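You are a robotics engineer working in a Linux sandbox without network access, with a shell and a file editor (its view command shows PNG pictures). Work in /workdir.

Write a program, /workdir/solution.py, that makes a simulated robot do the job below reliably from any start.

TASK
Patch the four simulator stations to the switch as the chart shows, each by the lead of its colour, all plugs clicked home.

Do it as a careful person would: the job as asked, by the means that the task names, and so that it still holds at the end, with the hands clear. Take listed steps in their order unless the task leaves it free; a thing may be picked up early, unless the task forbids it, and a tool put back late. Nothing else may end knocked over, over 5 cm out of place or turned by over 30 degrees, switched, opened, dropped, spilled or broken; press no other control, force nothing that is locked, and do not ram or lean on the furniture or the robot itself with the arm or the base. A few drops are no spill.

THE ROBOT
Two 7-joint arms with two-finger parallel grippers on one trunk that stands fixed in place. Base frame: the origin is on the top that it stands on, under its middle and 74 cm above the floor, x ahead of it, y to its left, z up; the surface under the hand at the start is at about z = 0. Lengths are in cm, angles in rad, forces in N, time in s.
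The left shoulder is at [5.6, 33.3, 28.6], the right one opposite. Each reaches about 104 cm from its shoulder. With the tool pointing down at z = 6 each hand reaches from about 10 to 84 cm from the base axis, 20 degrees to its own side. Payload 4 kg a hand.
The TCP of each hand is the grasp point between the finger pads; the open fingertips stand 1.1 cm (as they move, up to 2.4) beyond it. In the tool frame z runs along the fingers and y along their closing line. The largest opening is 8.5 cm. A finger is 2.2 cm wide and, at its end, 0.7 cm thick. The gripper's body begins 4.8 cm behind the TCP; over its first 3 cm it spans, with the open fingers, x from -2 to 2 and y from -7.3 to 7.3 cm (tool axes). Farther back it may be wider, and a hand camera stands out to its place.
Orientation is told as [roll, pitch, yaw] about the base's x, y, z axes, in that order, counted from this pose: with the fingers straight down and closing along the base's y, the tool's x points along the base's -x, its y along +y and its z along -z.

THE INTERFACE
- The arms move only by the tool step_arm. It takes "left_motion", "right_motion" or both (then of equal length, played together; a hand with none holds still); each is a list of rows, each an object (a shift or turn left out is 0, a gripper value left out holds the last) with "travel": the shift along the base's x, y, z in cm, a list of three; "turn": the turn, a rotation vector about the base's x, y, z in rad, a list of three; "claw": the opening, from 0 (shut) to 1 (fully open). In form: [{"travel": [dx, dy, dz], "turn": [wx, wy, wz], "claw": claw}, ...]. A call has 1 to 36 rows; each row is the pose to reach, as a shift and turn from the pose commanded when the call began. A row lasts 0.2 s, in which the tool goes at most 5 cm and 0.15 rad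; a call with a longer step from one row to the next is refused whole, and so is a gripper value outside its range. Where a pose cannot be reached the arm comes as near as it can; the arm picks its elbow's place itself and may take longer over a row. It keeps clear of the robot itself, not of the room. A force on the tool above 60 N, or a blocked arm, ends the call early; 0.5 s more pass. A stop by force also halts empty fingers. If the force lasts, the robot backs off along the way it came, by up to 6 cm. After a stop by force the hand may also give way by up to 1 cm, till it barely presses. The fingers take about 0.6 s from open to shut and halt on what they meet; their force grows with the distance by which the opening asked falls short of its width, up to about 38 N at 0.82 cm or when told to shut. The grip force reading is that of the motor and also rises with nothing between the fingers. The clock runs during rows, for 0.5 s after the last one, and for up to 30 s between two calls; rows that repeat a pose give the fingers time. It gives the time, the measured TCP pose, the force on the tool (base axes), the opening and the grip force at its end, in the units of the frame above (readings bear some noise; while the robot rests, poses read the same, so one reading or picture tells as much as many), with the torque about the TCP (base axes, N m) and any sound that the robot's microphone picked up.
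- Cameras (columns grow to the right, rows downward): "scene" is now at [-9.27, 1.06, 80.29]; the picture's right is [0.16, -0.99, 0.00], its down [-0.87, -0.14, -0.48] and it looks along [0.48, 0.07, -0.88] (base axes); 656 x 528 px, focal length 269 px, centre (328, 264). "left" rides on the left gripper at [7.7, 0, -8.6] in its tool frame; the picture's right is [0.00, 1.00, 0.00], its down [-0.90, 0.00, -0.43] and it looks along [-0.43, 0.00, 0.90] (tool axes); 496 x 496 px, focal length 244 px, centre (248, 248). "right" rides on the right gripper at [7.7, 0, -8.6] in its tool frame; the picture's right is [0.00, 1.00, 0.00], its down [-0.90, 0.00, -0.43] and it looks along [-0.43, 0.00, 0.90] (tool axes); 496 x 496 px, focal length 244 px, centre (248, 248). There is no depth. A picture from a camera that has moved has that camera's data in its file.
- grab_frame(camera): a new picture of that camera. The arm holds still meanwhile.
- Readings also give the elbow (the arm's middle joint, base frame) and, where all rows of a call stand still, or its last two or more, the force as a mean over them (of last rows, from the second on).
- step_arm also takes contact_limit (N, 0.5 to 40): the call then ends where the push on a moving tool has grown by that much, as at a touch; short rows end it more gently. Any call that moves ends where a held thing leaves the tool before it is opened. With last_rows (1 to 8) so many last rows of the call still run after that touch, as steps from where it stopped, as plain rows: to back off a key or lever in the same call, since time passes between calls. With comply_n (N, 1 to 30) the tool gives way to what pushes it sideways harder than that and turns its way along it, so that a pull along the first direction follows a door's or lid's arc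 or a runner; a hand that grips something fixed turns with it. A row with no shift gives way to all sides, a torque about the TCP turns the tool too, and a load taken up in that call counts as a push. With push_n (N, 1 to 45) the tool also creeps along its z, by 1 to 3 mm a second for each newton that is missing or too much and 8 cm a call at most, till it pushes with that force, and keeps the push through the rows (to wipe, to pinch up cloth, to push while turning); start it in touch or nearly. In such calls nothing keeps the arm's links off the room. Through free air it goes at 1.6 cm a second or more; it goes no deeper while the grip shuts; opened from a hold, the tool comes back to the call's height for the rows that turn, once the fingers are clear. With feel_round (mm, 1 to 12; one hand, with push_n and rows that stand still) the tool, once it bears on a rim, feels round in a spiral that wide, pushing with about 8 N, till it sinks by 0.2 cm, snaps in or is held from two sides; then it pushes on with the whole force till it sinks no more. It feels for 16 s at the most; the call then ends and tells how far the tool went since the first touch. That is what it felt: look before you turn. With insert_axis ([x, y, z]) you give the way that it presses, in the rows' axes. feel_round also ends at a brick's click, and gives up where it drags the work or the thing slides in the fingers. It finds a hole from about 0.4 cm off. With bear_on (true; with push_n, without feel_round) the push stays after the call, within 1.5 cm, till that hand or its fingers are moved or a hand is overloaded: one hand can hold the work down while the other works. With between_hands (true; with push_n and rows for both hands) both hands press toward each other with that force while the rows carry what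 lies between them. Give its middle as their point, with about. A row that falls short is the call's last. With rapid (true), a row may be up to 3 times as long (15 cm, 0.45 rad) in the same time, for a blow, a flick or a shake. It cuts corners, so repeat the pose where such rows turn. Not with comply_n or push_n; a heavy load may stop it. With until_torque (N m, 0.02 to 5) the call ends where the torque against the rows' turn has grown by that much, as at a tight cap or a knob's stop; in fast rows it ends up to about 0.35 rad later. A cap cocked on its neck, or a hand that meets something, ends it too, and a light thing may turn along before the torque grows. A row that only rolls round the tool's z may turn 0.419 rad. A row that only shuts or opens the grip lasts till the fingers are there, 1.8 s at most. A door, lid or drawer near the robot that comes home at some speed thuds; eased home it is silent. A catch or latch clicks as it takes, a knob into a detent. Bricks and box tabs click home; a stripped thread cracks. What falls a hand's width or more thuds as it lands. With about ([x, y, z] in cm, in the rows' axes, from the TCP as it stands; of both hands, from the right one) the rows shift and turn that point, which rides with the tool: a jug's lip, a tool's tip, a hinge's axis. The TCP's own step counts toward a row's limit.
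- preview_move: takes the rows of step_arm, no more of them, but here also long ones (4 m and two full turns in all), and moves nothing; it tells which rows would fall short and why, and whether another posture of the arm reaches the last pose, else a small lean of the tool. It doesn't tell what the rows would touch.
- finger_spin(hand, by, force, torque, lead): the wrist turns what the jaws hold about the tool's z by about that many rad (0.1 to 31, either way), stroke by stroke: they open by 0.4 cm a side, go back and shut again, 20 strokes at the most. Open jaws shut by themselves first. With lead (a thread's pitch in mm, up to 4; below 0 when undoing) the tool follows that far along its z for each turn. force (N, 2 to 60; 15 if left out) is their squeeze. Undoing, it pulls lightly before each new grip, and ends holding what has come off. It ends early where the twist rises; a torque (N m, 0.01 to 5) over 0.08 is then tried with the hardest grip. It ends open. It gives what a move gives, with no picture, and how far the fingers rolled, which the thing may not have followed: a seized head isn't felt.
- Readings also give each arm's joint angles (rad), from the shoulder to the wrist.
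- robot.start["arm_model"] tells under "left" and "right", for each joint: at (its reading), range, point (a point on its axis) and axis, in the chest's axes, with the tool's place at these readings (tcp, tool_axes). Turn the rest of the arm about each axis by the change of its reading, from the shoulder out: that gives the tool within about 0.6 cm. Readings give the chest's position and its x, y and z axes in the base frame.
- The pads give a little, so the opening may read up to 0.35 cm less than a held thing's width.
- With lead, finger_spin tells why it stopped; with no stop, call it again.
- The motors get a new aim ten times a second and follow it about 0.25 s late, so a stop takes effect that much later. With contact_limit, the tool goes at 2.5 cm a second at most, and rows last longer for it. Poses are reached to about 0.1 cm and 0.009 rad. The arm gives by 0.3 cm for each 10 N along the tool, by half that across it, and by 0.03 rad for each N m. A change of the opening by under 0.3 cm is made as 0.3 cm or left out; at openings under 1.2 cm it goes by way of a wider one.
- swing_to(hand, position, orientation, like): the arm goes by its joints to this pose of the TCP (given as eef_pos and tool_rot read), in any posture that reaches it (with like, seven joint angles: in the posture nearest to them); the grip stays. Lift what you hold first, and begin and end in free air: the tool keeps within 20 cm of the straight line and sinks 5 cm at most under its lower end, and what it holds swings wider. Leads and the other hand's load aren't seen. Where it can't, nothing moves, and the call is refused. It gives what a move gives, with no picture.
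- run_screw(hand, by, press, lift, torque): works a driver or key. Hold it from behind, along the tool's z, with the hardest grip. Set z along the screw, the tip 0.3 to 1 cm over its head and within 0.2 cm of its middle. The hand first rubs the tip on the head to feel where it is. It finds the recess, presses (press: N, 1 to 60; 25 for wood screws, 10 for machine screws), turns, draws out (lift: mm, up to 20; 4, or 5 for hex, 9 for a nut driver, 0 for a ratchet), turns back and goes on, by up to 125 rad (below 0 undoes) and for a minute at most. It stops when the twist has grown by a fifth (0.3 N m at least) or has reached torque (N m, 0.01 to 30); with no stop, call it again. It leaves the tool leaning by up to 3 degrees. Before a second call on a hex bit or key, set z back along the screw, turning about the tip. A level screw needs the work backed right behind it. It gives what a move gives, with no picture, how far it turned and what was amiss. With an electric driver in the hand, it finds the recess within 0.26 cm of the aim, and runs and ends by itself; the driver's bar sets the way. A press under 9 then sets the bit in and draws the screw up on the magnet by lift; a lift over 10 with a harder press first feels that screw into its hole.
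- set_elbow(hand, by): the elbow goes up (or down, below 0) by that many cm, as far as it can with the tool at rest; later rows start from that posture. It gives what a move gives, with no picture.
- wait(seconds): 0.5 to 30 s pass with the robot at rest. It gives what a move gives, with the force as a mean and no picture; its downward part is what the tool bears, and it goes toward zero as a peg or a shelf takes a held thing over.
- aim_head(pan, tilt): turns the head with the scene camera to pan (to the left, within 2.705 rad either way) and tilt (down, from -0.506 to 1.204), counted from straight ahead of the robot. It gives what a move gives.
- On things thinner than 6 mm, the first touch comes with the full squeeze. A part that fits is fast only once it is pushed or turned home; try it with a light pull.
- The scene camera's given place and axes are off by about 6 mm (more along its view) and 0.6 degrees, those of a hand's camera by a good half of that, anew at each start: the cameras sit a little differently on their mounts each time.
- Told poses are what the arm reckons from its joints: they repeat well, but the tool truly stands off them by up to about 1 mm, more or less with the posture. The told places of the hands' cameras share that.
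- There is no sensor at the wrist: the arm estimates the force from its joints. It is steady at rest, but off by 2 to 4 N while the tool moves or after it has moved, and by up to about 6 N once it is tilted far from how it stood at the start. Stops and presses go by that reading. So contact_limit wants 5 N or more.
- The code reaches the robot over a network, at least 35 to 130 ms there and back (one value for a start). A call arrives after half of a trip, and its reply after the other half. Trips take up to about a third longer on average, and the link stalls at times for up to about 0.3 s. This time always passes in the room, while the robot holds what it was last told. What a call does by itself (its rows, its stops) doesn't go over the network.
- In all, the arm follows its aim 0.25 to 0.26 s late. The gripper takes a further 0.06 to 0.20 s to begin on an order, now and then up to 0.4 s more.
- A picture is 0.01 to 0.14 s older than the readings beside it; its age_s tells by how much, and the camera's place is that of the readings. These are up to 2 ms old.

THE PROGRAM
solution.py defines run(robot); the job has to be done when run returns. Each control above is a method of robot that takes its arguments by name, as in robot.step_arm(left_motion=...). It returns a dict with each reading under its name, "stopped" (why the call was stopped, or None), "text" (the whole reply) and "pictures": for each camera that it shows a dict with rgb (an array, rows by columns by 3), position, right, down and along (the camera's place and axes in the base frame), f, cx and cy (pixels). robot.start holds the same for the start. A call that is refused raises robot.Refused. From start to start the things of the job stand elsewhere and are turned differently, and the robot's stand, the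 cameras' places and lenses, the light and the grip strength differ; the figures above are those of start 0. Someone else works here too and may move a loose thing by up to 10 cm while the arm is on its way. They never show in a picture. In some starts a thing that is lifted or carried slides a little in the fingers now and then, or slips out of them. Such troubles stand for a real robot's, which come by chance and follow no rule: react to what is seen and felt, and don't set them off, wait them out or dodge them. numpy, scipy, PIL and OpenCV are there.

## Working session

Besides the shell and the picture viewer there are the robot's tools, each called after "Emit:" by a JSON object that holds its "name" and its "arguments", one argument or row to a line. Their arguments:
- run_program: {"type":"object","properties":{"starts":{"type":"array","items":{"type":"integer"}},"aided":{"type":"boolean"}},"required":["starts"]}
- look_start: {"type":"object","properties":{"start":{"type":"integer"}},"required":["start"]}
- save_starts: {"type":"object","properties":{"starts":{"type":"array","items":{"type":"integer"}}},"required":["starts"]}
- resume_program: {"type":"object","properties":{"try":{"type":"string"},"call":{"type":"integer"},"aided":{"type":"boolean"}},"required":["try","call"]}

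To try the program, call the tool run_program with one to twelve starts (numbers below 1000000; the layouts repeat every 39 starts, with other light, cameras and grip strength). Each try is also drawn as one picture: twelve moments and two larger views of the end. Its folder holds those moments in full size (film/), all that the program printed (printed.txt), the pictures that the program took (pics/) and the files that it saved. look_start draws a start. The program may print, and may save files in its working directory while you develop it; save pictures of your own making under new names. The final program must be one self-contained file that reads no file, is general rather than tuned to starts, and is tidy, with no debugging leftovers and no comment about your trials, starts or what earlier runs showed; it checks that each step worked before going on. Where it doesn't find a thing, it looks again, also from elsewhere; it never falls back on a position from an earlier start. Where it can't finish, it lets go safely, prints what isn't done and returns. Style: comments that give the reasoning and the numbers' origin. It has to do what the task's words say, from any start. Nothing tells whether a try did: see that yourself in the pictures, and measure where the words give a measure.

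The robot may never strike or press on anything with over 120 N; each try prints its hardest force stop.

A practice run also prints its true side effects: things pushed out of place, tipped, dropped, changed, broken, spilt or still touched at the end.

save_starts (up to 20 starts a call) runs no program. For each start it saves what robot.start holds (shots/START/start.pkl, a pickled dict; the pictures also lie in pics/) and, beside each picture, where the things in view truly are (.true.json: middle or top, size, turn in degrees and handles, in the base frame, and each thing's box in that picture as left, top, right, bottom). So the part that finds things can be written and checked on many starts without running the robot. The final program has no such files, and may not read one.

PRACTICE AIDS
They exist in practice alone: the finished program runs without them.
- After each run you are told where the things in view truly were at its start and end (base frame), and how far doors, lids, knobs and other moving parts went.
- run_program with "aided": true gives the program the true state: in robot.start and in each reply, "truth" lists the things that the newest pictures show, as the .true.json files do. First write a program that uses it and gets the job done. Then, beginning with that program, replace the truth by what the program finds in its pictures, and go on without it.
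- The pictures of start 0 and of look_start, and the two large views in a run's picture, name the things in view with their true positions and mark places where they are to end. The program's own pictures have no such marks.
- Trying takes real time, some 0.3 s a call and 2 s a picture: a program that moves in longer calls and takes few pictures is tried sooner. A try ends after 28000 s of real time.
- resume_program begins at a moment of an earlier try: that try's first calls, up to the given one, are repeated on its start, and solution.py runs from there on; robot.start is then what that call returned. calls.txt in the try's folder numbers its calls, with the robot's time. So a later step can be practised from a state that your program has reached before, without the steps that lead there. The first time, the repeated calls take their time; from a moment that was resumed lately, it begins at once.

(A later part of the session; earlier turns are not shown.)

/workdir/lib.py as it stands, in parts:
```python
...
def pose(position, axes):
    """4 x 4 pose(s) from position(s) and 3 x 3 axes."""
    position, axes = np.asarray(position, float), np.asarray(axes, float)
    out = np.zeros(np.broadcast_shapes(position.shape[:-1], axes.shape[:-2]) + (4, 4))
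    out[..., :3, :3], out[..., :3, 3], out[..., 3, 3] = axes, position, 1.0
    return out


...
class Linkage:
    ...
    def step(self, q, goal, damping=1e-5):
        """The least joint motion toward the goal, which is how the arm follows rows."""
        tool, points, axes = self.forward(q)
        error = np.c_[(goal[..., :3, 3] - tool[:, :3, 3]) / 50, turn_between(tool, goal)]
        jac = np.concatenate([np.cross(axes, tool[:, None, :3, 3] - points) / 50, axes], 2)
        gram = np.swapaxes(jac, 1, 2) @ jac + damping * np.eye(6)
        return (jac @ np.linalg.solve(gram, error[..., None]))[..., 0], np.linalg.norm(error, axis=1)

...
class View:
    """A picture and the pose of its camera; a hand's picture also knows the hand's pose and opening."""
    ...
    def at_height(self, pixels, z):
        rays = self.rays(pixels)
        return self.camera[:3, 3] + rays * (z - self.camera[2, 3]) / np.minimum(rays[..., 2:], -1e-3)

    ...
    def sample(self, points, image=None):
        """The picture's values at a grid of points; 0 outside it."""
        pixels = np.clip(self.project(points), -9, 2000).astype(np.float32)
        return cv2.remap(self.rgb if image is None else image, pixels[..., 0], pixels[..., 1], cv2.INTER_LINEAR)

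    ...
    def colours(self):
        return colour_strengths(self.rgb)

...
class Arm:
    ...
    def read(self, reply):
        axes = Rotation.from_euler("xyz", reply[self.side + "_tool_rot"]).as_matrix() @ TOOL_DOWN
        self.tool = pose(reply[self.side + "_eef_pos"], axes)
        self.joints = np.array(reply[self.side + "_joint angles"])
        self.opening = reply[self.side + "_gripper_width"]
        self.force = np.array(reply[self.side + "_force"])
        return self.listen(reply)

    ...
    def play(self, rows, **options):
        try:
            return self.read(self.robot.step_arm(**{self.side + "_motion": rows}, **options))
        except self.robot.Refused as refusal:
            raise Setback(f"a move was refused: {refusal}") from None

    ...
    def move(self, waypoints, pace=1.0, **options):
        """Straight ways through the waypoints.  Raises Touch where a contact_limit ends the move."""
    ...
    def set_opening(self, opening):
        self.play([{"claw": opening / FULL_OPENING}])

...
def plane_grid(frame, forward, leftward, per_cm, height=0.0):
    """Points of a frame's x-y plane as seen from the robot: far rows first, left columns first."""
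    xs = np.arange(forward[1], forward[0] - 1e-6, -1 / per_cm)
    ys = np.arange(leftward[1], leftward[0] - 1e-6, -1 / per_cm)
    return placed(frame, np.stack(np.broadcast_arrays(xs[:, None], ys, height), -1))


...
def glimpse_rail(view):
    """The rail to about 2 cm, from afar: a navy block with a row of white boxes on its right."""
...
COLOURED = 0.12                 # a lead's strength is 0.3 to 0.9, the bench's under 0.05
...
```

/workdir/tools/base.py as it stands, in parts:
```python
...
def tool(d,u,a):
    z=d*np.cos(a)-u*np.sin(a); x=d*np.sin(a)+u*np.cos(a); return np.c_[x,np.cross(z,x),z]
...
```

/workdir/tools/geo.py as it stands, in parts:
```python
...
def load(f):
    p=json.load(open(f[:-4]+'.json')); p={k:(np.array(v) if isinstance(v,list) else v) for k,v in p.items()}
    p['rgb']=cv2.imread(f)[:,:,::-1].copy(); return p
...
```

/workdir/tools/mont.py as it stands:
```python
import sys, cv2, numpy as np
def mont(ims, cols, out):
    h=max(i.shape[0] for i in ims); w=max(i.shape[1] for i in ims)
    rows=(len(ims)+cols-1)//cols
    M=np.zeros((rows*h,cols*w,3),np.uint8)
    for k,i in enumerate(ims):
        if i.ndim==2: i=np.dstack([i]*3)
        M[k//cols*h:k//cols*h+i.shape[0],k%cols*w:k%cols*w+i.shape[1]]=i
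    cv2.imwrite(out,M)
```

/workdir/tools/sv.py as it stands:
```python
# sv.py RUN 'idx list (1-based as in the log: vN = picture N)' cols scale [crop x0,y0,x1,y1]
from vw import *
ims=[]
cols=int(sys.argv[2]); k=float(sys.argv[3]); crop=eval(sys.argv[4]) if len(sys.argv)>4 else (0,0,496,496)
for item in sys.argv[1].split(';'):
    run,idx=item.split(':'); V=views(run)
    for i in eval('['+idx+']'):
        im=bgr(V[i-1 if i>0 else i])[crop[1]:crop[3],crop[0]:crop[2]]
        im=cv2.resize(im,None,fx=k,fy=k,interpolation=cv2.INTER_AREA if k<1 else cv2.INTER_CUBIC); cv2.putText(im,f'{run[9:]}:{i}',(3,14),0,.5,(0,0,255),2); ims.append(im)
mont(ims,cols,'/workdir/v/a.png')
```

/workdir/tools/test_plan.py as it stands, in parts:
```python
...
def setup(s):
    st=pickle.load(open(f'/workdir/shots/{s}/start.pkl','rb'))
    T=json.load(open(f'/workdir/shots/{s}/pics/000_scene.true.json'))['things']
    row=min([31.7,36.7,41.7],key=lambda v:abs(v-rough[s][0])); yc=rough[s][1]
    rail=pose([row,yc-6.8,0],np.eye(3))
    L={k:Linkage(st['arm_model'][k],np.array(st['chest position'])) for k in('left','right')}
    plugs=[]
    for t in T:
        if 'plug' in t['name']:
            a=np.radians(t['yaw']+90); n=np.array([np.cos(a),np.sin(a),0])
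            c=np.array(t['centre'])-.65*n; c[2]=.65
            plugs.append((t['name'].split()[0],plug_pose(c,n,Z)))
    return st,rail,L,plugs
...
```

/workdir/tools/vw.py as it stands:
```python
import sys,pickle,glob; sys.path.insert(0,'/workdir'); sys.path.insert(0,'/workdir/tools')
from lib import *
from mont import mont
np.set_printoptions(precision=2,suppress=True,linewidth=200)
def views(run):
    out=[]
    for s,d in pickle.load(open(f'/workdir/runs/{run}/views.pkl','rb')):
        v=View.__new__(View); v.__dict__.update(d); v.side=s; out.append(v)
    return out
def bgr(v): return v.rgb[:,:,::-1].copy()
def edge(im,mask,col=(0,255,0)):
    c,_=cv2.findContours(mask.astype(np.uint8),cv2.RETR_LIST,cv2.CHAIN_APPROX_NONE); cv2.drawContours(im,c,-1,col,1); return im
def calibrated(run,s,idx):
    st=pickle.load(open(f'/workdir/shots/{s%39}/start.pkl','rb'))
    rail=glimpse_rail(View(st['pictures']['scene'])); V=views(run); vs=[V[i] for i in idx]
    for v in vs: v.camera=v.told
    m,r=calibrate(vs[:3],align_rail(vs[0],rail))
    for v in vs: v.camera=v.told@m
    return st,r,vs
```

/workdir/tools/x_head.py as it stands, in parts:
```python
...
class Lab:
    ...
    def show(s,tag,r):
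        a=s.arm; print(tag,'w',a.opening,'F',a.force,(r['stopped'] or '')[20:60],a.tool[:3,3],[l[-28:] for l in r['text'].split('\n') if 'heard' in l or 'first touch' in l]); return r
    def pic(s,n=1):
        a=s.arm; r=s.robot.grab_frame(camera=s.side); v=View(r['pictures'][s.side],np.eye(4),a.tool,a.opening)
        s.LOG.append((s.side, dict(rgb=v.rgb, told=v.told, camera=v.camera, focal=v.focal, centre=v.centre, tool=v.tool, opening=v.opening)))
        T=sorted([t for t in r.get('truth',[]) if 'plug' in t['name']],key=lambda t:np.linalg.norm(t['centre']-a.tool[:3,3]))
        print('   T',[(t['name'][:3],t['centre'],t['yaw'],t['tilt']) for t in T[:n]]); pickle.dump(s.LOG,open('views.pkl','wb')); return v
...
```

View /workdir/v/a.png

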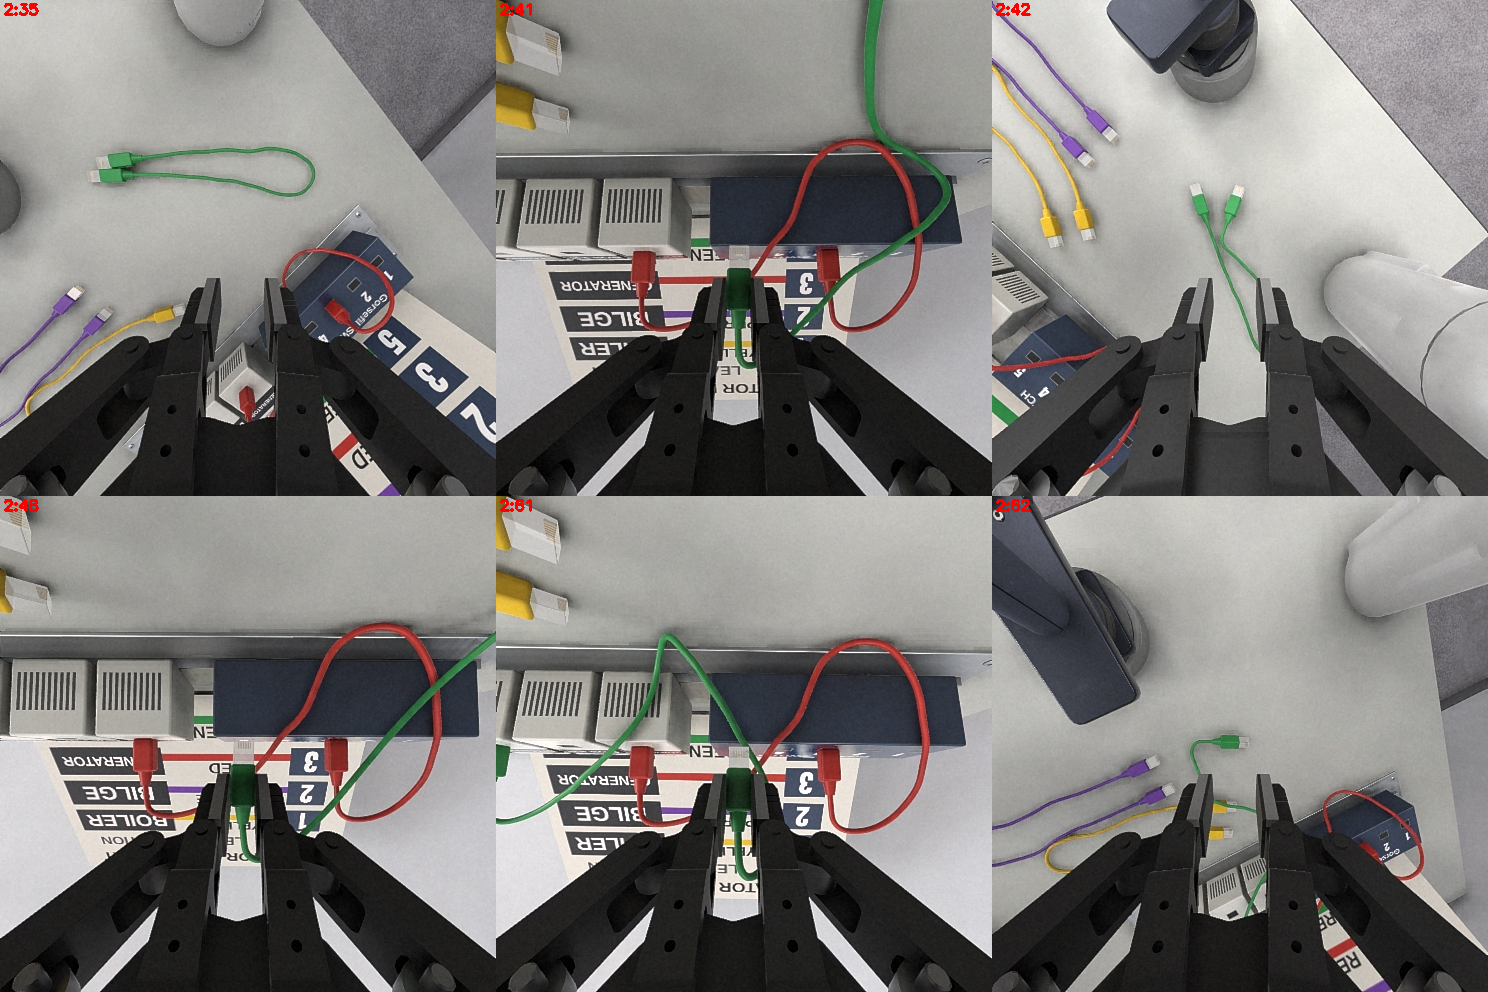

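```bash
cd /workdir; cat tools/x_head.py; sed -n 158,176p runs/024_start2/calls.txt | cut -c1-260; ls tools
```

```text
import pickle
np.set_printoptions(precision=2,suppress=True,linewidth=200)
class Lab:
    def __init__(s,robot,side):
        s.robot,s.side,s.arm,s.LOG=robot,side,Arm(robot,side),[]
    def show(s,tag,r):
        a=s.arm; print(tag,'w',a.opening,'F',a.force,(r['stopped'] or '')[20:60],a.tool[:3,3],[l[-28:] for l in r['text'].split('\n') if 'heard' in l or 'first touch' in l]); return r
    def pic(s,n=1):
        a=s.arm; r=s.robot.grab_frame(camera=s.side); v=View(r['pictures'][s.side],np.eye(4),a.tool,a.opening)
        s.LOG.append((s.side, dict(rgb=v.rgb, told=v.told, camera=v.camera, focal=v.focal, centre=v.centre, tool=v.tool, opening=v.opening)))
        T=sorted([t for t in r.get('truth',[]) if 'plug' in t['name']],key=lambda t:np.linalg.norm(t['centre']-a.tool[:3,3]))
        print('   T',[(t['name'][:3],t['centre'],t['yaw'],t['tilt']) for t in T[:n]]); pickle.dump(s.LOG,open('views.pkl','wb')); return v
    def step(s,tag,d,**k): return s.show(tag,s.arm.play([{'travel':list(np.array(d,float))}]*2,**k))
158 315.6 s grab_frame
159 317.8 s step_arm
160 335.4 s step_arm
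161 336.3 s step_arm
162 337.2 s step_arm
163 338.2 s step_arm
164 339.1 s step_arm
165 340.1 s step_arm
166 341.0 s step_arm
167 342.0 s step_arm
168 342.9 s step_arm
169 343.9 s step_arm
170 344.8 s step_arm
171 345.8 s step_arm
172 346.8 s step_arm
173 347.7 s step_arm
174 349.0 s step_arm
175 362.6 s step_arm
176 363.8 s step_arm
att.py
base.py
build.sh
ctx.sh
dbg.py
dev_gather.py
dev_log.py
dev_x.py
ed.py
fitik.py
geo.py
ins.py
ins2.py
kin.py
lg.sh
mont.py
sb.py
show.py
sv.py
t10.py
t11.py
t12.py
t13.py
t14.py
t15.py
t16.py
t17.py
t18.py
t19.py
t2.py
t20.py
t21.py
t22.py
t23.py
t23w.py
t24.py
t25.py
t3.py
t30.py
t31.py
t32.py
t4.py
t5.py
t6.py
t7.py
t8.py
t9.py
test_plan.py
vw.py
x1.py
x2.py
x_head.py
```

```bash
cd /workdir; cat > tools/x3.py <<'E'
def run(robot):
    L=Lab(robot,'right'); L.pic()
    for i in range(11):
        L.step('d%d'%i,[0,0,-0.25])
        if i in (2,5,8,10): L.pic()
        if L.arm.force[2]>45: break
    L.pic()
E
cat lib.py tools/x_head.py tools/x3.py > solution.py
```

```text
(no output)
```

Emit:
{"name": "resume_program", "arguments": {
  "try": "024_start2",
  "call": 160,
  "aided": true
}}

```text
start 2: the program ran to its end; ended at 346 s after 17 calls; force stops 0; side effects: net rail is still touched; net lead green a is still touched; picture: runs/025_start2/film.png
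truly, at the start (base frame, cm): red patch lead middle [25.7, 26.7, 0.3]; red network plug middle [26.2, 11.9, 0.7], turned -175.0 degrees; red network plug middle [28.5, 15.3, 0.7], turned 171.0 degrees; yellow patch lead middle [22.6, -10.7, 0.3]; yellow network plug middle [24.8, 3.0, 0.7], turned -32.0 degrees; yellow network plug middle [28.4, 0.8, 0.7], turned -32.0 degrees; green patch lead middle [23.5, 22.9, 1.6]; green network plug middle [13.9, 13.2, 0.7], turned -158.0 degrees; green network plug middle [18.7, 10.4, 0.7], turned 156.0 degrees; purple patch lead middle [16.5, -16.7, 0.3]; purple network plug middle [14.8, -3.2, 0.7], turned -1.0 degrees; purple network plug middle [19.0, -3.3, 0.7], turned -1.0 degrees; patch chart middle [56.2, 5.2, 13.3], turned -89.0 degrees
truly, at the end (base frame, cm): red patch lead middle [35.3, 16.6, 7.9]; red network plug middle [36.7, 3.8, 6.8], turned 90.0 degrees; red network plug middle [36.7, 17.8, 6.8], turned 91.0 degrees; yellow patch lead middle [22.6, -10.7, 0.3]; yellow network plug middle [24.8, 3.0, 0.7], turned -32.0 degrees; yellow network plug middle [28.4, 0.8, 0.7], turned -32.0 degrees; green patch lead middle [30.6, 18.1, 4.3]; green network plug middle [36.6, 11.1, 7.2], turned 90.0 degrees; purple patch lead middle [16.5, -16.7, 0.3]; purple network plug middle [14.8, -3.2, 0.7], turned -1.0 degrees; purple network plug middle [19.0, -3.3, 0.7], turned -1.0 degrees; patch chart middle [56.2, 5.2, 13.3], turned -89.0 degrees
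   T [('gre', [36.6, 11.0, 7.2], 90.0, 5)]
d0 w 1.41 F [ 8.2 -8.6 13.2]  [33.92 11.13  8.99] []
d1 w 1.41 F [ 6.9 -9.  18.3]  [33.92 11.14  8.97] []
d2 w 1.41 F [  6.3 -10.1  21.5]  [33.92 11.14  8.95] []
   T [('gre', [36.6, 11.1, 7.2], 90.0, 5)]
d3 w 1.41 F [  3.7 -10.2  19.5]  [33.83 11.12  8.55] []
d4 w 1.41 F [  3.6 -11.   21.3]  [33.79 11.14  8.43] []
d5 w 1.41 F [  1.5 -13.2  25.9]  [33.79 11.14  8.43] []
   T [('gre', [36.6, 11.1, 7.2], 90.0, 6)]
d6 w 1.41 F [  0.8 -14.3  29.6]  [33.79 11.14  8.42] []
d7 w 1.41 F [ -0.2 -15.9  35.2]  [33.78 11.14  8.41] []
d8 w 1.41 F [ -0.8 -17.   38.6]  [33.78 11.14  8.4 ] []
   T [('gre', [36.6, 11.1, 7.2], 90.0, 6)]
d9 w 1.41 F [ -2.1 -17.9  43.1]  [33.77 11.13  8.39] []
d10 w 1.43 F [ -3.1 -17.6  44.3]  [33.76 11.13  8.38] []
   T [('gre', [36.6, 11.1, 7.2], 90.0, 6)]
   T [('gre', [36.6, 11.1, 7.2], 90.0, 6)]
```

```bash
cd /workdir; cat > tools/fs.py <<'E'
import re,glob,sys,numpy as np
rows=[]
for f in sorted(glob.glob(f'/workdir/runs/{sys.argv[1]}_start*/log.txt')):
    L=open(f).read().split('\n')
    for i,l in enumerate(L):
        if 'feel_round' in l:
            F=re.search(r"F\[([^\]]*)\]",l).group(1).split(); went=re.search(r"touch: \[([^\]]*)\]",l)
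            est=re.search(r"est \[([^\]]*)\]",L[i+1]); 
            nxt=[m for m in L[i+2:i+6]]
            t0=float(l.split()[0]); pd=[m for m in nxt if 'press_down' in m]
            res='-' if not pd else ('NOSNAP' if 'NOSNAP' in pd[0] else 'snap')
            n=(int(pd[0].split()[1][1:])-int(l.split()[1][1:])-1) if pd else -1
            prev=[m for m in L[:i] if 'onward_route port' in m][-1]; g=[m for m in L[:i] if ' grip w' in m][-1]
            rows.append((f.split('/')[-2][9:],'sank' if 'sank' in l else ('snap' if 'snap' in l else 'none'),np.array(F,float).round().astype(int).tolist(),went and went.group(1),est and ' '.join(est.group(1).split()),res,n,re.search(r'port (\d)',prev).group(1),re.search(r'lean(-?\d+)',g).group(1)))
from collections import Counter
print(Counter((r[1],r[5]) for r in rows))
print('steps',sorted(Counter(r[6] for r in rows if r[5]=='snap').items()))
for r in rows:
    if r[5]!='snap' or r[6]>=int(sys.argv[2]): print(*r)
E
python tools/fs.py 024 5
```

```text
Counter({('sank', 'snap'): 75, ('none', 'snap'): 9, ('sank', '-'): 6, ('sank', 'NOSNAP'): 4, ('none', 'NOSNAP'): 2, ('none', '-'): 1})
steps [(3, 5), (4, 19), (5, 21), (6, 22), (7, 7), (8, 4), (9, 1), (10, 3), (11, 1), (12, 1)]
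0 sank [0, 1, 0] -0.14, 0.04, -0.51 -0.08 0.04 0.49 snap 5 2 70
0 sank [0, 0, 0] -0.12, -0.04, -0.68 -0.06 -0.04 0.84 snap 6 4 54
0 sank [-1, 0, -1] -0.09, -0.26, -0.51 -0.09 -0.16 0.4 snap 6 7 46
0 sank [0, 2, 2] -0.06, -0.09, -0.51 0.07 -0.05 0.49 snap 5 8 62
0 sank [0, -1, 2] 0.14, 0.07, -0.8 0.05 0.08 0.91 - -1 1 53
0 sank [1, 0, 0] -0.2, 0.08, -0.54 -0.11 0.14 0.44 snap 6 6 46
0 sank [2, 0, 2] -0.1, 0.3, -0.72 -0.08 0.22 1.09 - -1 0 53
0 sank [1, -1, 2] 0.0, 0.14, -0.75 0. 0.15 0.96 - -1 0 53
0 sank [1, -1, 1] -0.15, -0.2, -0.39 -0.05 -0.08 0.6 snap 6 0 30
1 sank [0, 1, 0] -0.3, -0.04, -0.55 -0.23 -0.14 0.45 snap 5 5 23
1 sank [0, 1, -1] -0.21, -0.1, -0.62 -0.09 -0.07 0.68 snap 8 7 45
1 sank [1, 2, 0] -0.08, 0.05, -0.46 -0.04 -0.03 0.45 snap 7 4 45
1 sank [1, 0, 1] -0.25, -0.03, -0.82 -0.27 0.02 0.45 snap 5 8 46
1 sank [1, 2, -2] -0.12, -0.04, -0.74 -0.14 -0. 0.46 snap 5 6 54
1 sank [0, 1, 0] -0.31, -0.06, -0.19 -0.09 -0.17 1.3 - -1 0 54
1 none [2, 3, 7] -0.04, 0.33, -0.4 0.13 0.33 1.19 - -1 0 54
1 none [-8, -8, 9] 0.07, 0.1, -0.6 0.03 0.08 0.39 snap 12 0 38
10 sank [4, 1, 4] -0.12, 0.06, -0.52 -0.03 -0.05 0.48 snap 9 2 70
10 sank [0, 2, 2] -0.03, -0.32, -0.84 -0.06 -0.26 0.88 snap 6 5 62
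10 sank [2, 2, 3] -0.13, -0.07, -0.53 -0.02 -0.1 0.48 snap 7 4 62
10 sank [1, 0, 1] -0.02, -0.23, -0.6 -0.06 -0.23 0.49 snap 6 7 37
10 sank [1, 2, 0] 0.3, 0.25, -0.82 0.41 0.25 0.74 snap 5 8 61
10 none [1, 5, 6] -0.08, 0.12, -0.56 0.05 -0.01 0.38 snap 6 1 38
10 sank [0, 1, 4] -0.11, -0.06, -0.7 -0.02 -0. 0.49 snap 6 6 54
10 sank [-2, -1, 1] -0.21, -0.01, -0.89 -0.13 -0.09 0.45 snap 6 0 46
13 sank [-2, 2, -1] -0.15, -0.07, -0.54 -0.01 -0.05 0.5 snap 5 2 69
13 sank [-1, 0, -1] -0.13, 0.02, -0.51 -0.03 0.01 0.51 snap 7 4 61
13 sank [2, -1, 1] -0.16, 0.07, -0.44 -0.14 0.05 0.49 snap 6 8 37
13 sank [1, 0, 0] -0.09, 0.17, -0.76 -0.09 0.22 0.52 snap 5 6 46
13 none [-1, 4, 5] 0.0, 0.03, -0.6 -0.01 0.09 0.35 snap 6 0 23
17 sank [0, 0, -2] 0.02, -0.09, -0.83 0.09 -0.1 0.51 snap 8 2 69
17 sank [0, 2, 0] -0.11, 0.17, -0.48 -0.09 0.16 1. - -1 5 54
17 sank [1, 0, 0] 0.08, 0.31, -0.69 -0.03 0.35 1.03 - -1 5 54
17 sank [0, 1, 1] -0.28, 0.08, -0.55 -0.21 0.1 0.43 snap 6 8 46
17 sank [-1, 1, 1] 0.3, -0.08, -0.72 0.31 -0.01 0.53 snap 5 1 29
2 sank [0, -2, 2] -0.14, -0.05, -0.54 -0.16 -0.04 0.56 snap 6 2 70
2 sank [1, -1, 3] -0.32, -0.42, -0.83 -0.27 -0.33 0.46 snap 6 5 45
2 none [9, -8, 10] -0.26, 0.05, -0.84 -0.07 0.05 0.18 NOSNAP 12 4 54
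2 none [-8, -8, 11] -0.35, 0.2, -0.51 -0.37 0.16 0.7 NOSNAP 13 4 61
2 sank [-2, -2, 3] -0.44, -0.1, -0.35 -0.38 -0.12 0.86 NOSNAP 13 4 53
2 sank [-2, -2, 1] 0.43, 0.1, -0.72 0.41 0.06 0.61 snap 6 8 61
2 sank [-2, 1, 1] 0.1, -0.21, -0.74 0.12 -0.19 0.59 snap 5 1 46
4 sank [0, -1, 3] -0.11, -0.03, -0.77 -0.06 -0.06 0.83 snap 7 2 62
4 sank [0, -1, 3] -0.13, -0.15, -0.54 -0.08 -0.12 0.44 snap 8 4 70
4 sank [-2, -2, -1] 0.03, -0.21, -0.51 -0.05 -0.05 0.44 snap 5 7 37
4 sank [1, 1, 1] -0.16, 0.02, -0.76 -0.09 0.08 0.4 snap 5 8 54
4 none [-1, 3, 4] 0.03, 0.1, -0.51 0.04 0.04 0.42 snap 6 1 37
5 sank [-3, -2, -3] -0.13, -0.08, -0.55 -0.09 -0.02 0.5 snap 7 2 70
5 sank [2, 0, 1] -0.06, -0.01, -0.76 -0.01 0.11 0.43 snap 5 5 38
5 sank [-3, -2, 0] -0.16, -0.07, -0.56 -0.11 -0.03 0.45 snap 10 4 70
5 sank [-1, -3, 1] 0.0, -0.08, -0.55 -0.05 -0.06 0.48 snap 5 7 61
5 sank [-1, 0, 1] 0.13, -0.02, -0.72 0.1 -0.02 0.63 snap 6 8 62
5 sank [-2, -3, -4] 0.02, 0.04, -0.79 0.09 0.04 0.67 snap 7 1 70
5 sank [-2, -3, -1] -0.13, -0.04, -0.61 -0.04 0. 0.6 snap 7 0 38
6 sank [1, 2, 4] -0.2, -0.2, -0.8 -0.17 -0.21 0.82 snap 6 2 62
6 sank [1, -1, -1] -0.1, 0.18, -0.56 0.04 0.06 0.52 snap 5 0 54
6 sank [2, -1, 3] -0.13, 0.06, -0.72 -0.08 0.07 0.55 snap 5 8 54
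6 sank [1, 0, 3] -0.13, -0.04, -0.66 -0.09 0.02 0.54 snap 6 1 37
7 sank [1, -2, 2] -0.13, 0.06, -0.5 0.06 0.03 0.56 snap 10 2 70
7 sank [2, 0, 2] -0.38, 0.48, -0.45 -0.36 0.43 0.95 NOSNAP 17 5 37
7 sank [5, -1, 1] -0.44, 0.3, -0.58 -0.34 0.28 0.84 NOSNAP 13 5 37
7 sank [3, 1, 2] -0.11, -0.08, -0.54 0.1 -0.07 0.46 snap 10 4 70
7 sank [1, -1, 0] 0.32, 0.12, -0.89 0.36 0.08 0.59 snap 5 8 61
7 sank [3, -1, 1] -0.05, -0.14, -0.32 -0.07 -0.07 0.72 snap 11 1 38
8 sank [1, -1, 3] -0.28, -0.06, -0.65 -0.02 -0.06 0.37 snap 6 4 62
8 sank [-1, -2, 1] -0.01, -0.25, -0.5 -0.08 -0.14 0.47 snap 6 7 54
8 sank [0, 2, 2] -0.1, 0.01, -0.5 -0.05 0.05 0.43 snap 5 8 53
9 sank [1, -1, 2] 0.13, 0.03, -0.54 0.23 -0.07 0.41 snap 5 7 46
9 sank [-2, 0, 1] -0.04, 0.06, -0.55 0.04 0.09 0.42 snap 5 4 54
9 sank [-1, 0, 1] -0.12, 0.01, -0.57 0.1 0.08 0.55 snap 5 8 37
9 sank [-3, 0, 1] 0.0, 0.18, -0.5 0.11 0.14 0.39 NOSNAP 17 1 29
9 sank [-1, 0, 1] -0.14, -0.13, -0.43 -0.08 0. 0.4 snap 8 1 24
9 sank [1, 0, 2] -0.16, 0.11, -0.55 -0.18 0.07 0.61 snap 6 0 54
```

```bash
cd /workdir/tools;  python sv.py '025_start2:1,3,6' 3 2.5 150,170,350,400
```

```text
(no output)
```

View /workdir/v/a.png

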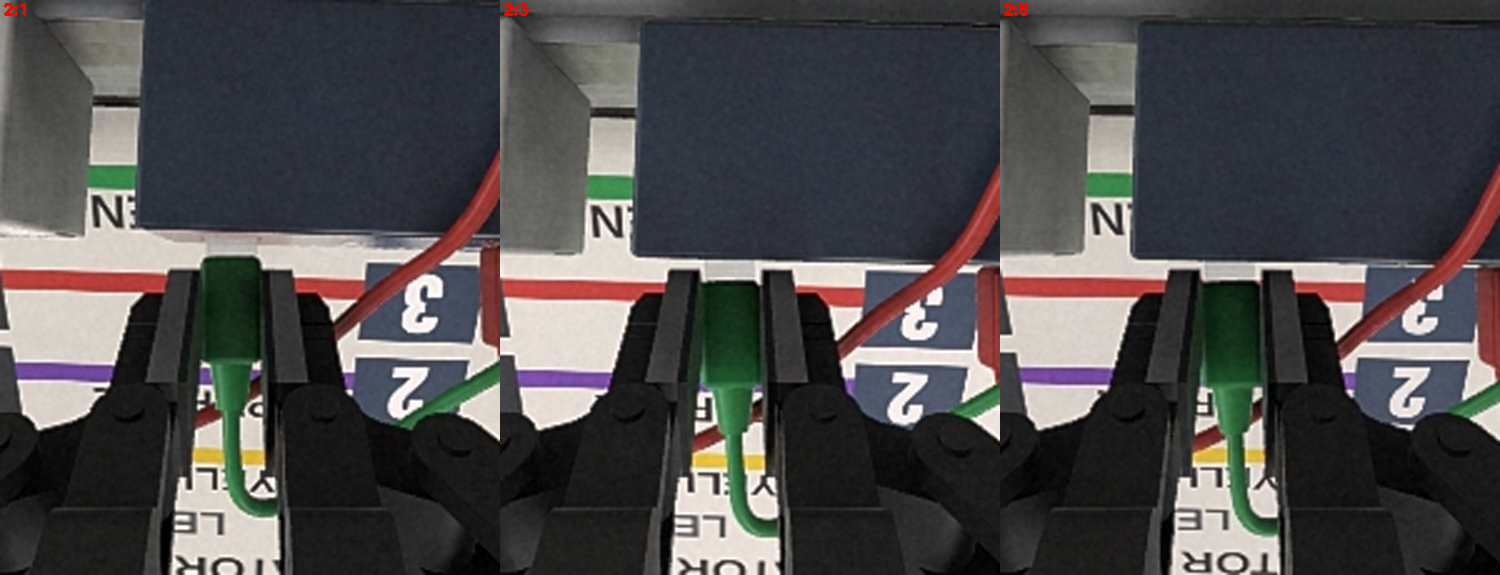

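```bash
cd /workdir; cat > tools/x3.py <<'E'
def run(robot):
    L=Lab(robot,'right'); a=L.arm
    for i in range(3):
        F=a.force*[1,1,0]
        L.step('null',F*0.015)
    L.pic()
    for i in range(11):
        r=L.step('d%d'%i,[0,0,-0.25])
        if L.arm.force[2]>45 or 'snap' in r['text']: break
    L.pic()
E
cat lib.py tools/x_head.py tools/x3.py > solution.py
```

```text
(no output)
```

Emit:
{"name": "resume_program", "arguments": {
  "try": "024_start2",
  "call": 160,
  "aided": true
}}

```text
start 2: the program ran to its end; ended at 349 s after 16 calls; force stops 0; side effects: net rail is still touched; net lead green a is still touched; picture: runs/026_start2/film.png
truly, at the start (base frame, cm): red patch lead middle [25.7, 26.7, 0.3]; red network plug middle [26.2, 11.9, 0.7], turned -175.0 degrees; red network plug middle [28.5, 15.3, 0.7], turned 171.0 degrees; yellow patch lead middle [22.6, -10.7, 0.3]; yellow network plug middle [24.8, 3.0, 0.7], turned -32.0 degrees; yellow network plug middle [28.4, 0.8, 0.7], turned -32.0 degrees; green patch lead middle [23.5, 22.9, 1.6]; green network plug middle [13.9, 13.2, 0.7], turned -158.0 degrees; green network plug middle [18.7, 10.4, 0.7], turned 156.0 degrees; purple patch lead middle [16.5, -16.7, 0.3]; purple network plug middle [14.8, -3.2, 0.7], turned -1.0 degrees; purple network plug middle [19.0, -3.3, 0.7], turned -1.0 degrees; patch chart middle [56.2, 5.2, 13.3], turned -89.0 degrees
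truly, at the end (base frame, cm): red patch lead middle [35.3, 16.6, 7.9]; red network plug middle [36.7, 3.8, 6.8], turned 90.0 degrees; red network plug middle [36.7, 17.8, 6.8], turned 91.0 degrees; yellow patch lead middle [22.6, -10.7, 0.3]; yellow network plug middle [24.8, 3.0, 0.7], turned -32.0 degrees; yellow network plug middle [28.4, 0.8, 0.7], turned -32.0 degrees; green patch lead middle [30.6, 18.0, 4.3]; green network plug middle [36.6, 11.1, 7.2], turned 90.0 degrees; purple patch lead middle [16.5, -16.7, 0.3]; purple network plug middle [14.8, -3.2, 0.7], turned -1.0 degrees; purple network plug middle [19.0, -3.3, 0.7], turned -1.0 degrees; patch chart middle [56.2, 5.2, 13.3], turned -89.0 degrees
null w 1.41 F [ 7.4 -6.3 10.4]  [33.93 11.11  9.01] []
null w 1.41 F [ 5.8 -5.8 10.7]  [33.93 11.11  9.01] []
null w 1.41 F [ 4.3 -5.3 10.9]  [33.94 11.1   9.01] []
   T [('gre', [36.6, 11.1, 7.2], 90.0, 5)]
d0 w 1.41 F [ 3.4 -6.3 14.1]  [33.93 11.1   9.01] []
d1 w 1.41 F [ 2.3 -7.2 18.9]  [33.93 11.12  8.99] []
d2 w 1.41 F [ 2.  -7.1 22.4]  [33.94 11.13  8.96] []
d3 w 1.41 F [ 0.6 -7.5 22.1]  [33.92 11.11  8.78] []
d4 w 1.41 F [ 0.5 -8.4 22.3]  [33.92 11.12  8.41] []
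d5 w 1.41 F [ 0.1 -9.3 25.9]  [33.92 11.12  8.41] []
d6 w 1.41 F [ -0.6 -10.6  29.7]  [33.91 11.12  8.4 ] []
d7 w 1.41 F [ -1.2 -12.1  35.2]  [33.9  11.12  8.39] []
d8 w 1.43 F [ -2.2 -12.8  38.8]  [33.9  11.12  8.38] []
d9 w 1.43 F [ -3.4 -14.5  44.3]  [33.89 11.12  8.37] []
d10 w 1.43 F [ -4.3 -15.   47. ]  [33.89 11.12  8.37] []
   T [('gre', [36.6, 11.1, 7.2], 90.0, 5)]
```

```bash
cd /workdir; cat > tools/x3.py <<'E'
def run(robot):
    L=Lab(robot,'right'); a=L.arm
    z0=a.tool[2,3]
    for i in range(5):
        r=L.step('d%d'%i,[0,0,-0.25])
    a.play([{'travel':[0,0,1.25-(z0-a.tool[2,3])]}]*2)
    a.set_opening(2.4); L.pic()
    a.move([pose([34.0+0.8,11.1,z0+2.3],a.tool[:3,:3])],contact_limit=15); L.pic()
    L.show('shut',a.play([{'claw':0}])); L.pic()
    for i in range(13):
        r=L.step('d%d'%i,[0,0,-0.25])
        if L.arm.force[2]>45 or 'snap' in r['text']: break
    L.pic()
E
cat lib.py tools/x_head.py tools/x3.py > solution.py
```

```text
(no output)
```

Emit:
{"name": "resume_program", "arguments": {
  "try": "024_start2",
  "call": 160,
  "aided": true
}}

```text
start 2: the program crashed; ended at 344 s after 9 calls; force stops 0; side effects: net lead red is still touched; picture: runs/027_start2/film.png
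truly, at the start (base frame, cm): red patch lead middle [25.7, 26.7, 0.3]; red network plug middle [26.2, 11.9, 0.7], turned -175.0 degrees; red network plug middle [28.5, 15.3, 0.7], turned 171.0 degrees; yellow patch lead middle [22.6, -10.7, 0.3]; yellow network plug middle [24.8, 3.0, 0.7], turned -32.0 degrees; yellow network plug middle [28.4, 0.8, 0.7], turned -32.0 degrees; green patch lead middle [23.5, 22.9, 1.6]; green network plug middle [13.9, 13.2, 0.7], turned -158.0 degrees; green network plug middle [18.7, 10.4, 0.7], turned 156.0 degrees; purple patch lead middle [16.5, -16.7, 0.3]; purple network plug middle [14.8, -3.2, 0.7], turned -1.0 degrees; purple network plug middle [19.0, -3.3, 0.7], turned -1.0 degrees; patch chart middle [56.2, 5.2, 13.3], turned -89.0 degrees
truly, at the end (base frame, cm): red patch lead middle [35.8, 16.5, 9.0]; red network plug middle [36.7, 3.8, 6.8], turned 90.0 degrees; red network plug middle [36.7, 17.8, 6.8], turned 91.0 degrees; yellow patch lead middle [22.6, -10.7, 0.3]; yellow network plug middle [24.8, 3.0, 0.7], turned -32.0 degrees; yellow network plug middle [28.4, 0.8, 0.7], turned -32.0 degrees; green patch lead middle [30.6, 18.1, 4.3]; green network plug middle [36.6, 11.1, 7.3], turned 90.0 degrees; purple patch lead middle [16.5, -16.7, 0.3]; purple network plug middle [14.8, -3.2, 0.7], turned -1.0 degrees; purple network plug middle [19.0, -3.3, 0.7], turned -1.0 degrees; patch chart middle [56.2, 5.2, 13.3], turned -89.0 degrees
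d0 w 1.41 F [ 8.  -8.8 13.2]  [33.92 11.13  8.99] []
d1 w 1.41 F [ 6.6 -8.2 18. ]  [33.92 11.14  8.97] []
d2 w 1.41 F [ 6.1 -9.9 21.2]  [33.91 11.12  8.93] []
d3 w 1.41 F [  3.9 -10.1  19.2]  [33.84 11.15  8.55] []
d4 w 1.41 F [  2.7 -10.8  21.8]  [33.77 11.14  8.4 ] []
   T [('gre', [36.6, 11.1, 7.3], 90.0, 4)]
Traceback (most recent call last):
  File "solution.py", line 1801, in run
    a.move([pose([34.0+0.8,11.1,z0+2.3],a.tool[:3,:3])],contact_limit=15); L.pic()
    ~~~~~~^^^^^^^^^^^^^^^^^^^^^^^^^^^^^^^^^^^^^^^^^^^^^^^^^^^^^^^^^^^^^^^
  File "solution.py", line 722, in move
    raise Setback(f"the {self.side} arm fell short of its way")
<run_path>.Setback: the right arm fell short of its way
```

```bash
cd /workdir; cat > tools/x3.py <<'E'
def run(robot):
    L=Lab(robot,'right'); a=L.arm
    z0=a.tool[2,3]
    for i in range(5):
        r=L.step('d%d'%i,[0,0,-0.25])
    a.play([{'travel':[0,0,1.25-(z0-a.tool[2,3])]}]*2)
    a.set_opening(2.4); L.pic()
    L.step('up',[0,0,1.5]); L.step('up',np.array([34.7,11.1,z0+2.3])-a.tool[:3,3]); L.pic()
    L.show('shut',a.play([{'claw':0}])); L.pic()
    for i in range(13):
        r=L.step('d%d'%i,[0,0,-0.25])
        if L.arm.force[2]>45 or 'snap' in r['text']: break
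    L.pic()
E
cat lib.py tools/x_head.py tools/x3.py > solution.py
```

```text
(no output)
```

Emit:
{"name": "resume_program", "arguments": {
  "try": "024_start2",
  "call": 160,
  "aided": true
}}

```text
start 2: the program ran to its end; ended at 350 s after 19 calls; force stops 0; side effects: net lead green a is still touched; net lead red is still touched; net lead green is still touched; picture: runs/028_start2/film.png
truly, at the start (base frame, cm): red patch lead middle [25.7, 26.7, 0.3]; red network plug middle [26.2, 11.9, 0.7], turned -175.0 degrees; red network plug middle [28.5, 15.3, 0.7], turned 171.0 degrees; yellow patch lead middle [22.6, -10.7, 0.3]; yellow network plug middle [24.8, 3.0, 0.7], turned -32.0 degrees; yellow network plug middle [28.4, 0.8, 0.7], turned -32.0 degrees; green patch lead middle [23.5, 22.9, 1.6]; green network plug middle [13.9, 13.2, 0.7], turned -158.0 degrees; green network plug middle [18.7, 10.4, 0.7], turned 156.0 degrees; purple patch lead middle [16.5, -16.7, 0.3]; purple network plug middle [14.8, -3.2, 0.7], turned -1.0 degrees; purple network plug middle [19.0, -3.3, 0.7], turned -1.0 degrees; patch chart middle [56.2, 5.2, 13.3], turned -89.0 degrees
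truly, at the end (base frame, cm): red patch lead middle [35.3, 16.5, 7.9]; red network plug middle [36.7, 3.8, 6.8], turned 90.0 degrees; red network plug middle [36.7, 17.8, 6.8], turned 91.0 degrees; yellow patch lead middle [22.6, -10.7, 0.3]; yellow network plug middle [24.8, 3.0, 0.7], turned -32.0 degrees; yellow network plug middle [28.4, 0.8, 0.7], turned -32.0 degrees; green patch lead middle [30.7, 18.1, 4.3]; green network plug middle [36.7, 11.1, 6.8], turned 90.0 degrees; purple patch lead middle [16.5, -16.7, 0.3]; purple network plug middle [14.8, -3.2, 0.7], turned -1.0 degrees; purple network plug middle [19.0, -3.3, 0.7], turned -1.0 degrees; patch chart middle [56.2, 5.2, 13.3], turned -89.0 degrees
d0 w 1.41 F [ 8.1 -8.7 13.3]  [33.92 11.13  8.99] []
d1 w 1.41 F [ 6.6 -8.2 18. ]  [33.92 11.14  8.97] []
d2 w 1.41 F [ 6.1 -9.9 21.2]  [33.91 11.12  8.93] []
d3 w 1.41 F [  3.9 -10.1  19.2]  [33.84 11.15  8.55] []
d4 w 1.41 F [  2.7 -10.8  21.8]  [33.77 11.14  8.4 ] []
   T [('gre', [36.6, 11.1, 7.3], 90.0, 4)]
up w 2.4 F [-0.3 -1.7  0.3]  [33.16 11.57  9.4 ] []
up w 2.4 F [-1.2 -1.4  0.4]  [34.69 11.05 11.34] []
   T [('gre', [36.6, 11.1, 7.3], 90.0, 4)]
shut w 0.4 F [-0.4 -1.3  3.2]  [34.66 11.07 11.42] []
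   T [('gre', [36.7, 11.0, 7.3], 89.0, 2)]
d0 w 0.4 F [-1.3 -1.7  5.7]  [34.66 11.11 11.41] []
d1 w 0.4 F [-2.1 -1.9 11.7]  [34.74 11.18 11.35] []
d2 w 0.4 F [-1.8 -2.  13.7]  [34.73 11.17 11.29] []
d3 w 0.4 F [-2.2 -2.6 16.4]  [34.71 11.15 11.23] []
d4 w 0.4 F [-3.7 -4.3 14.9]  [34.72 11.13 10.87] ['heard: snap']
   T [('gre', [36.7, 11.1, 6.8], 90.0, 3)]
```

```bash
cd /workdir/tools; cat vw.py; grep -n "def colour_strengths" -A22 ../src/f_chart.py; ls ../shots | wc -l; ls -d ../runs/0{1,2}*_start* | sed 's/.*start//' | sort -n | uniq | tr '\n' ' '
```

```text
import sys,pickle,glob; sys.path.insert(0,'/workdir'); sys.path.insert(0,'/workdir/tools')
from lib import *
from mont import mont
np.set_printoptions(precision=2,suppress=True,linewidth=200)
def views(run):
    out=[]
    for s,d in pickle.load(open(f'/workdir/runs/{run}/views.pkl','rb')):
        v=View.__new__(View); v.__dict__.update(d); v.side=s; out.append(v)
    return out
def bgr(v): return v.rgb[:,:,::-1].copy()
def edge(im,mask,col=(0,255,0)):
    c,_=cv2.findContours(mask.astype(np.uint8),cv2.RETR_LIST,cv2.CHAIN_APPROX_NONE); cv2.drawContours(im,c,-1,col,1); return im
def calibrated(run,s,idx):
    st=pickle.load(open(f'/workdir/shots/{s%39}/start.pkl','rb'))
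    rail=glimpse_rail(View(st['pictures']['scene'])); V=views(run); vs=[V[i] for i in idx]
    for v in vs: v.camera=v.told
    m,r=calibrate(vs[:3],align_rail(vs[0],rail))
    for v in vs: v.camera=v.told@m
    return st,r,vs
8:def colour_strengths(rgb):
9-    """{colour: picture of how far each pixel lies from grey toward it}, with the colour cast taken out."""
10-    image = rgb.astype(np.float32)
11-    samples = image[::4, ::4].reshape(-1, 3)
12-    # Bench, wall, paper and stations are all neutral, and they fill most of the lighter half.
13-    light = np.median(samples[samples.min(1) >= np.percentile(samples.min(1), 55)], 0).clip(1)
14-    hue, saturation, value = np.moveaxis(cv2.cvtColor(image / light, cv2.COLOR_RGB2HSV), -1, 0)
15-    # Chroma mixes evenly at an edge; in the shade, as between the fingers, it is made up for the lost light.
16-    chroma = saturation * value * 0.45 / np.clip(value, 0.2, 0.45)
17-    return {name: chroma * (np.abs((hue - middle + 180) % 360 - 180) < half) * (saturation > 0.16)
18-            for name, (middle, half) in HUES.items()}
19-
20-
21-def chart_face(rail, foot, yaw):
22-    """The chart's frame: x up its slope from the bench, y along it, z out of its face."""
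23-    return rail @ pose([foot, -8.0, 0], turn(yaw * Z) @ turn((np.arctan(CHART_SLOPE) - np.pi / 2) * Y))
24-
25-
26-def locate_chart(views, rail):
27-    """The plane on which the views' prints fall together; None if they do on none."""
28-    greys = [cv2.GaussianBlur(grey(view.rgb), (0, 0), 1.2) for view in views]
29-
30-    def agreement(foot, yaw):
39
0 1 2 3 4 5 6 7 8 9 10 13 17 18 31 
```

```bash
cd /workdir/tools; cat > t33.py <<'E'
from vw import *
ims=[]
for s in range(39):
    st=pickle.load(open(f'/workdir/shots/{s}/start.pkl','rb'))
    v=View(st['pictures']['scene']); rail=glimpse_rail(v)
    g=plane_grid(rail,(-30,2),(-40,32),4.2,0.3)
    im=v.sample(g)[:,:,::-1].copy(); cv2.putText(im,str(s),(3,14),0,.5,(0,0,255),2); ims.append(im)
mont(ims,5,'/workdir/v/a.png')
E
python t33.py
```

```text
(no output)
```

View /workdir/v/a.png

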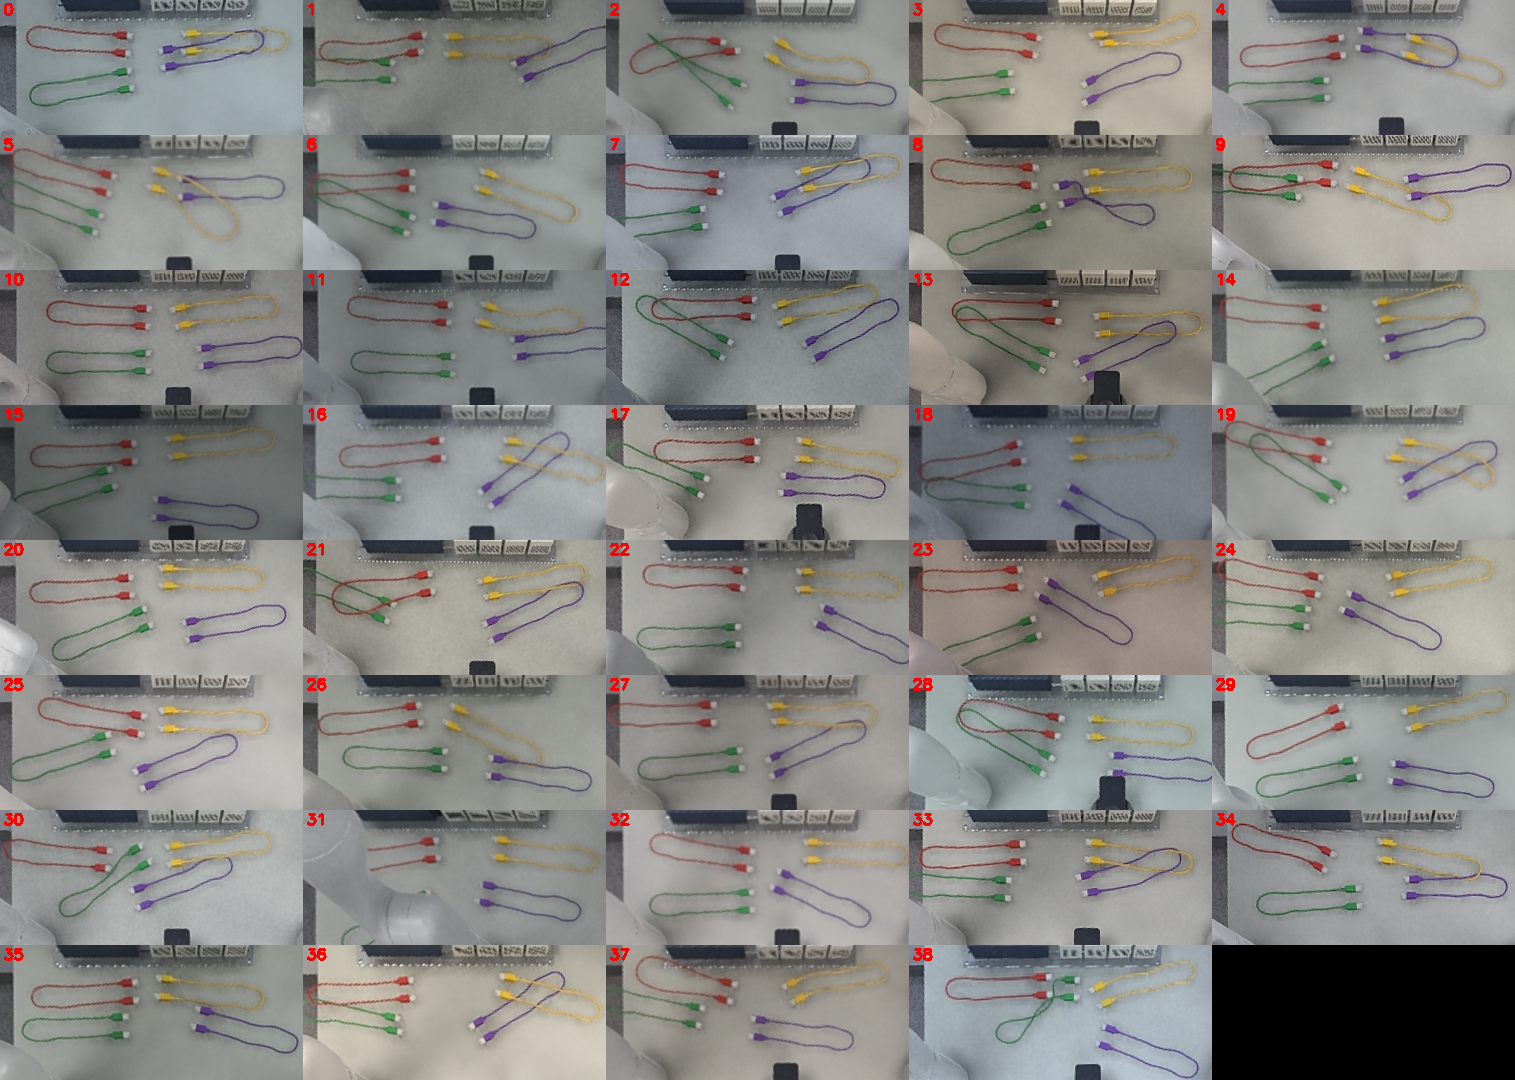

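```bash
cd /workdir/tools; cat > t34.py <<'E'
from vw import *
def overlaps(views):
    votes=Counter()
    disc=cv2.getStructuringElement(cv2.MORPH_ELLIPSE,(9,9))
    for v in views:
        # only what lies on the bench before the boxes
        best=np.max(list(v.colours.values()),0)
        masks={n:np.uint8((im>COLOURED)) for n,im in v.colours.items()}
        px=np.mgrid[0:496,0:496][::-1].transpose(1,2,0)
        P=v.at_height(px,0.3); ok=(P[...,0]<RX-2)&(np.linalg.norm(P-v.camera[:3,3],axis=-1)<45)
        for a,b in permutations(masks,2):
            n=int((cv2.morphologyEx(masks[b],cv2.MORPH_CLOSE,disc)&masks[a]&ok).sum())
            if n: votes[a[:3]+'>'+b[:3]]+=n
    return votes
ims=[]
for s in (0,1,2,4,5,6,7,8,9,10,13,17):
    V=views(f'024_start{s}'); L=open(f'/workdir/runs/024_start{s}/log.txt').read()
    import re
    RX=float(re.search(r'survey \w+ \[\s*([\d.]+)',L).group(1)); n=int(re.search(r'v(\d+) arrange',L).group(1))
    print(s,n,dict(overlaps(V[:n])))
    rail=pose([RX,float(re.search(r'survey \w+ \[\s*[\d.]+\s+([\d.]+)',L).group(1)),0],np.eye(3))
    g=plane_grid(rail,(-24,-2),(-38,30),10,0.3)
    v=max(V[:n],key=lambda v:sum((v.sample(g,v.colours[c])>COLOURED).sum()**.5 for c in v.colours))
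    im=v.sample(g)[:,:,::-1].copy(); cv2.putText(im,str(s),(3,14),0,.5,(0,0,255),2); ims.append(im)
mont(ims,2,'/workdir/v/a.png')
E
python t34.py
```

```text
0 8 {'red>yel': 2, 'pur>yel': 1, 'pur>red': 3, 'red>pur': 1}
1 8 {'pur>red': 2, 'red>gre': 1, 'yel>gre': 1}
2 11 {'yel>red': 6, 'gre>yel': 6, 'yel>gre': 3, 'gre>red': 4, 'red>yel': 1, 'red>gre': 4}
4 8 {'red>yel': 2, 'pur>yel': 2}
5 8 {'red>pur': 18, 'yel>red': 120, 'yel>pur': 108}
6 8 {}
7 14 {'red>pur': 2, 'yel>red': 8, 'yel>pur': 4}
8 8 {}
9 8 {}
10 11 {}
13 8 {'red>yel': 9, 'yel>red': 3, 'pur>red': 22, 'pur>yel': 26}
17 8 {}
```

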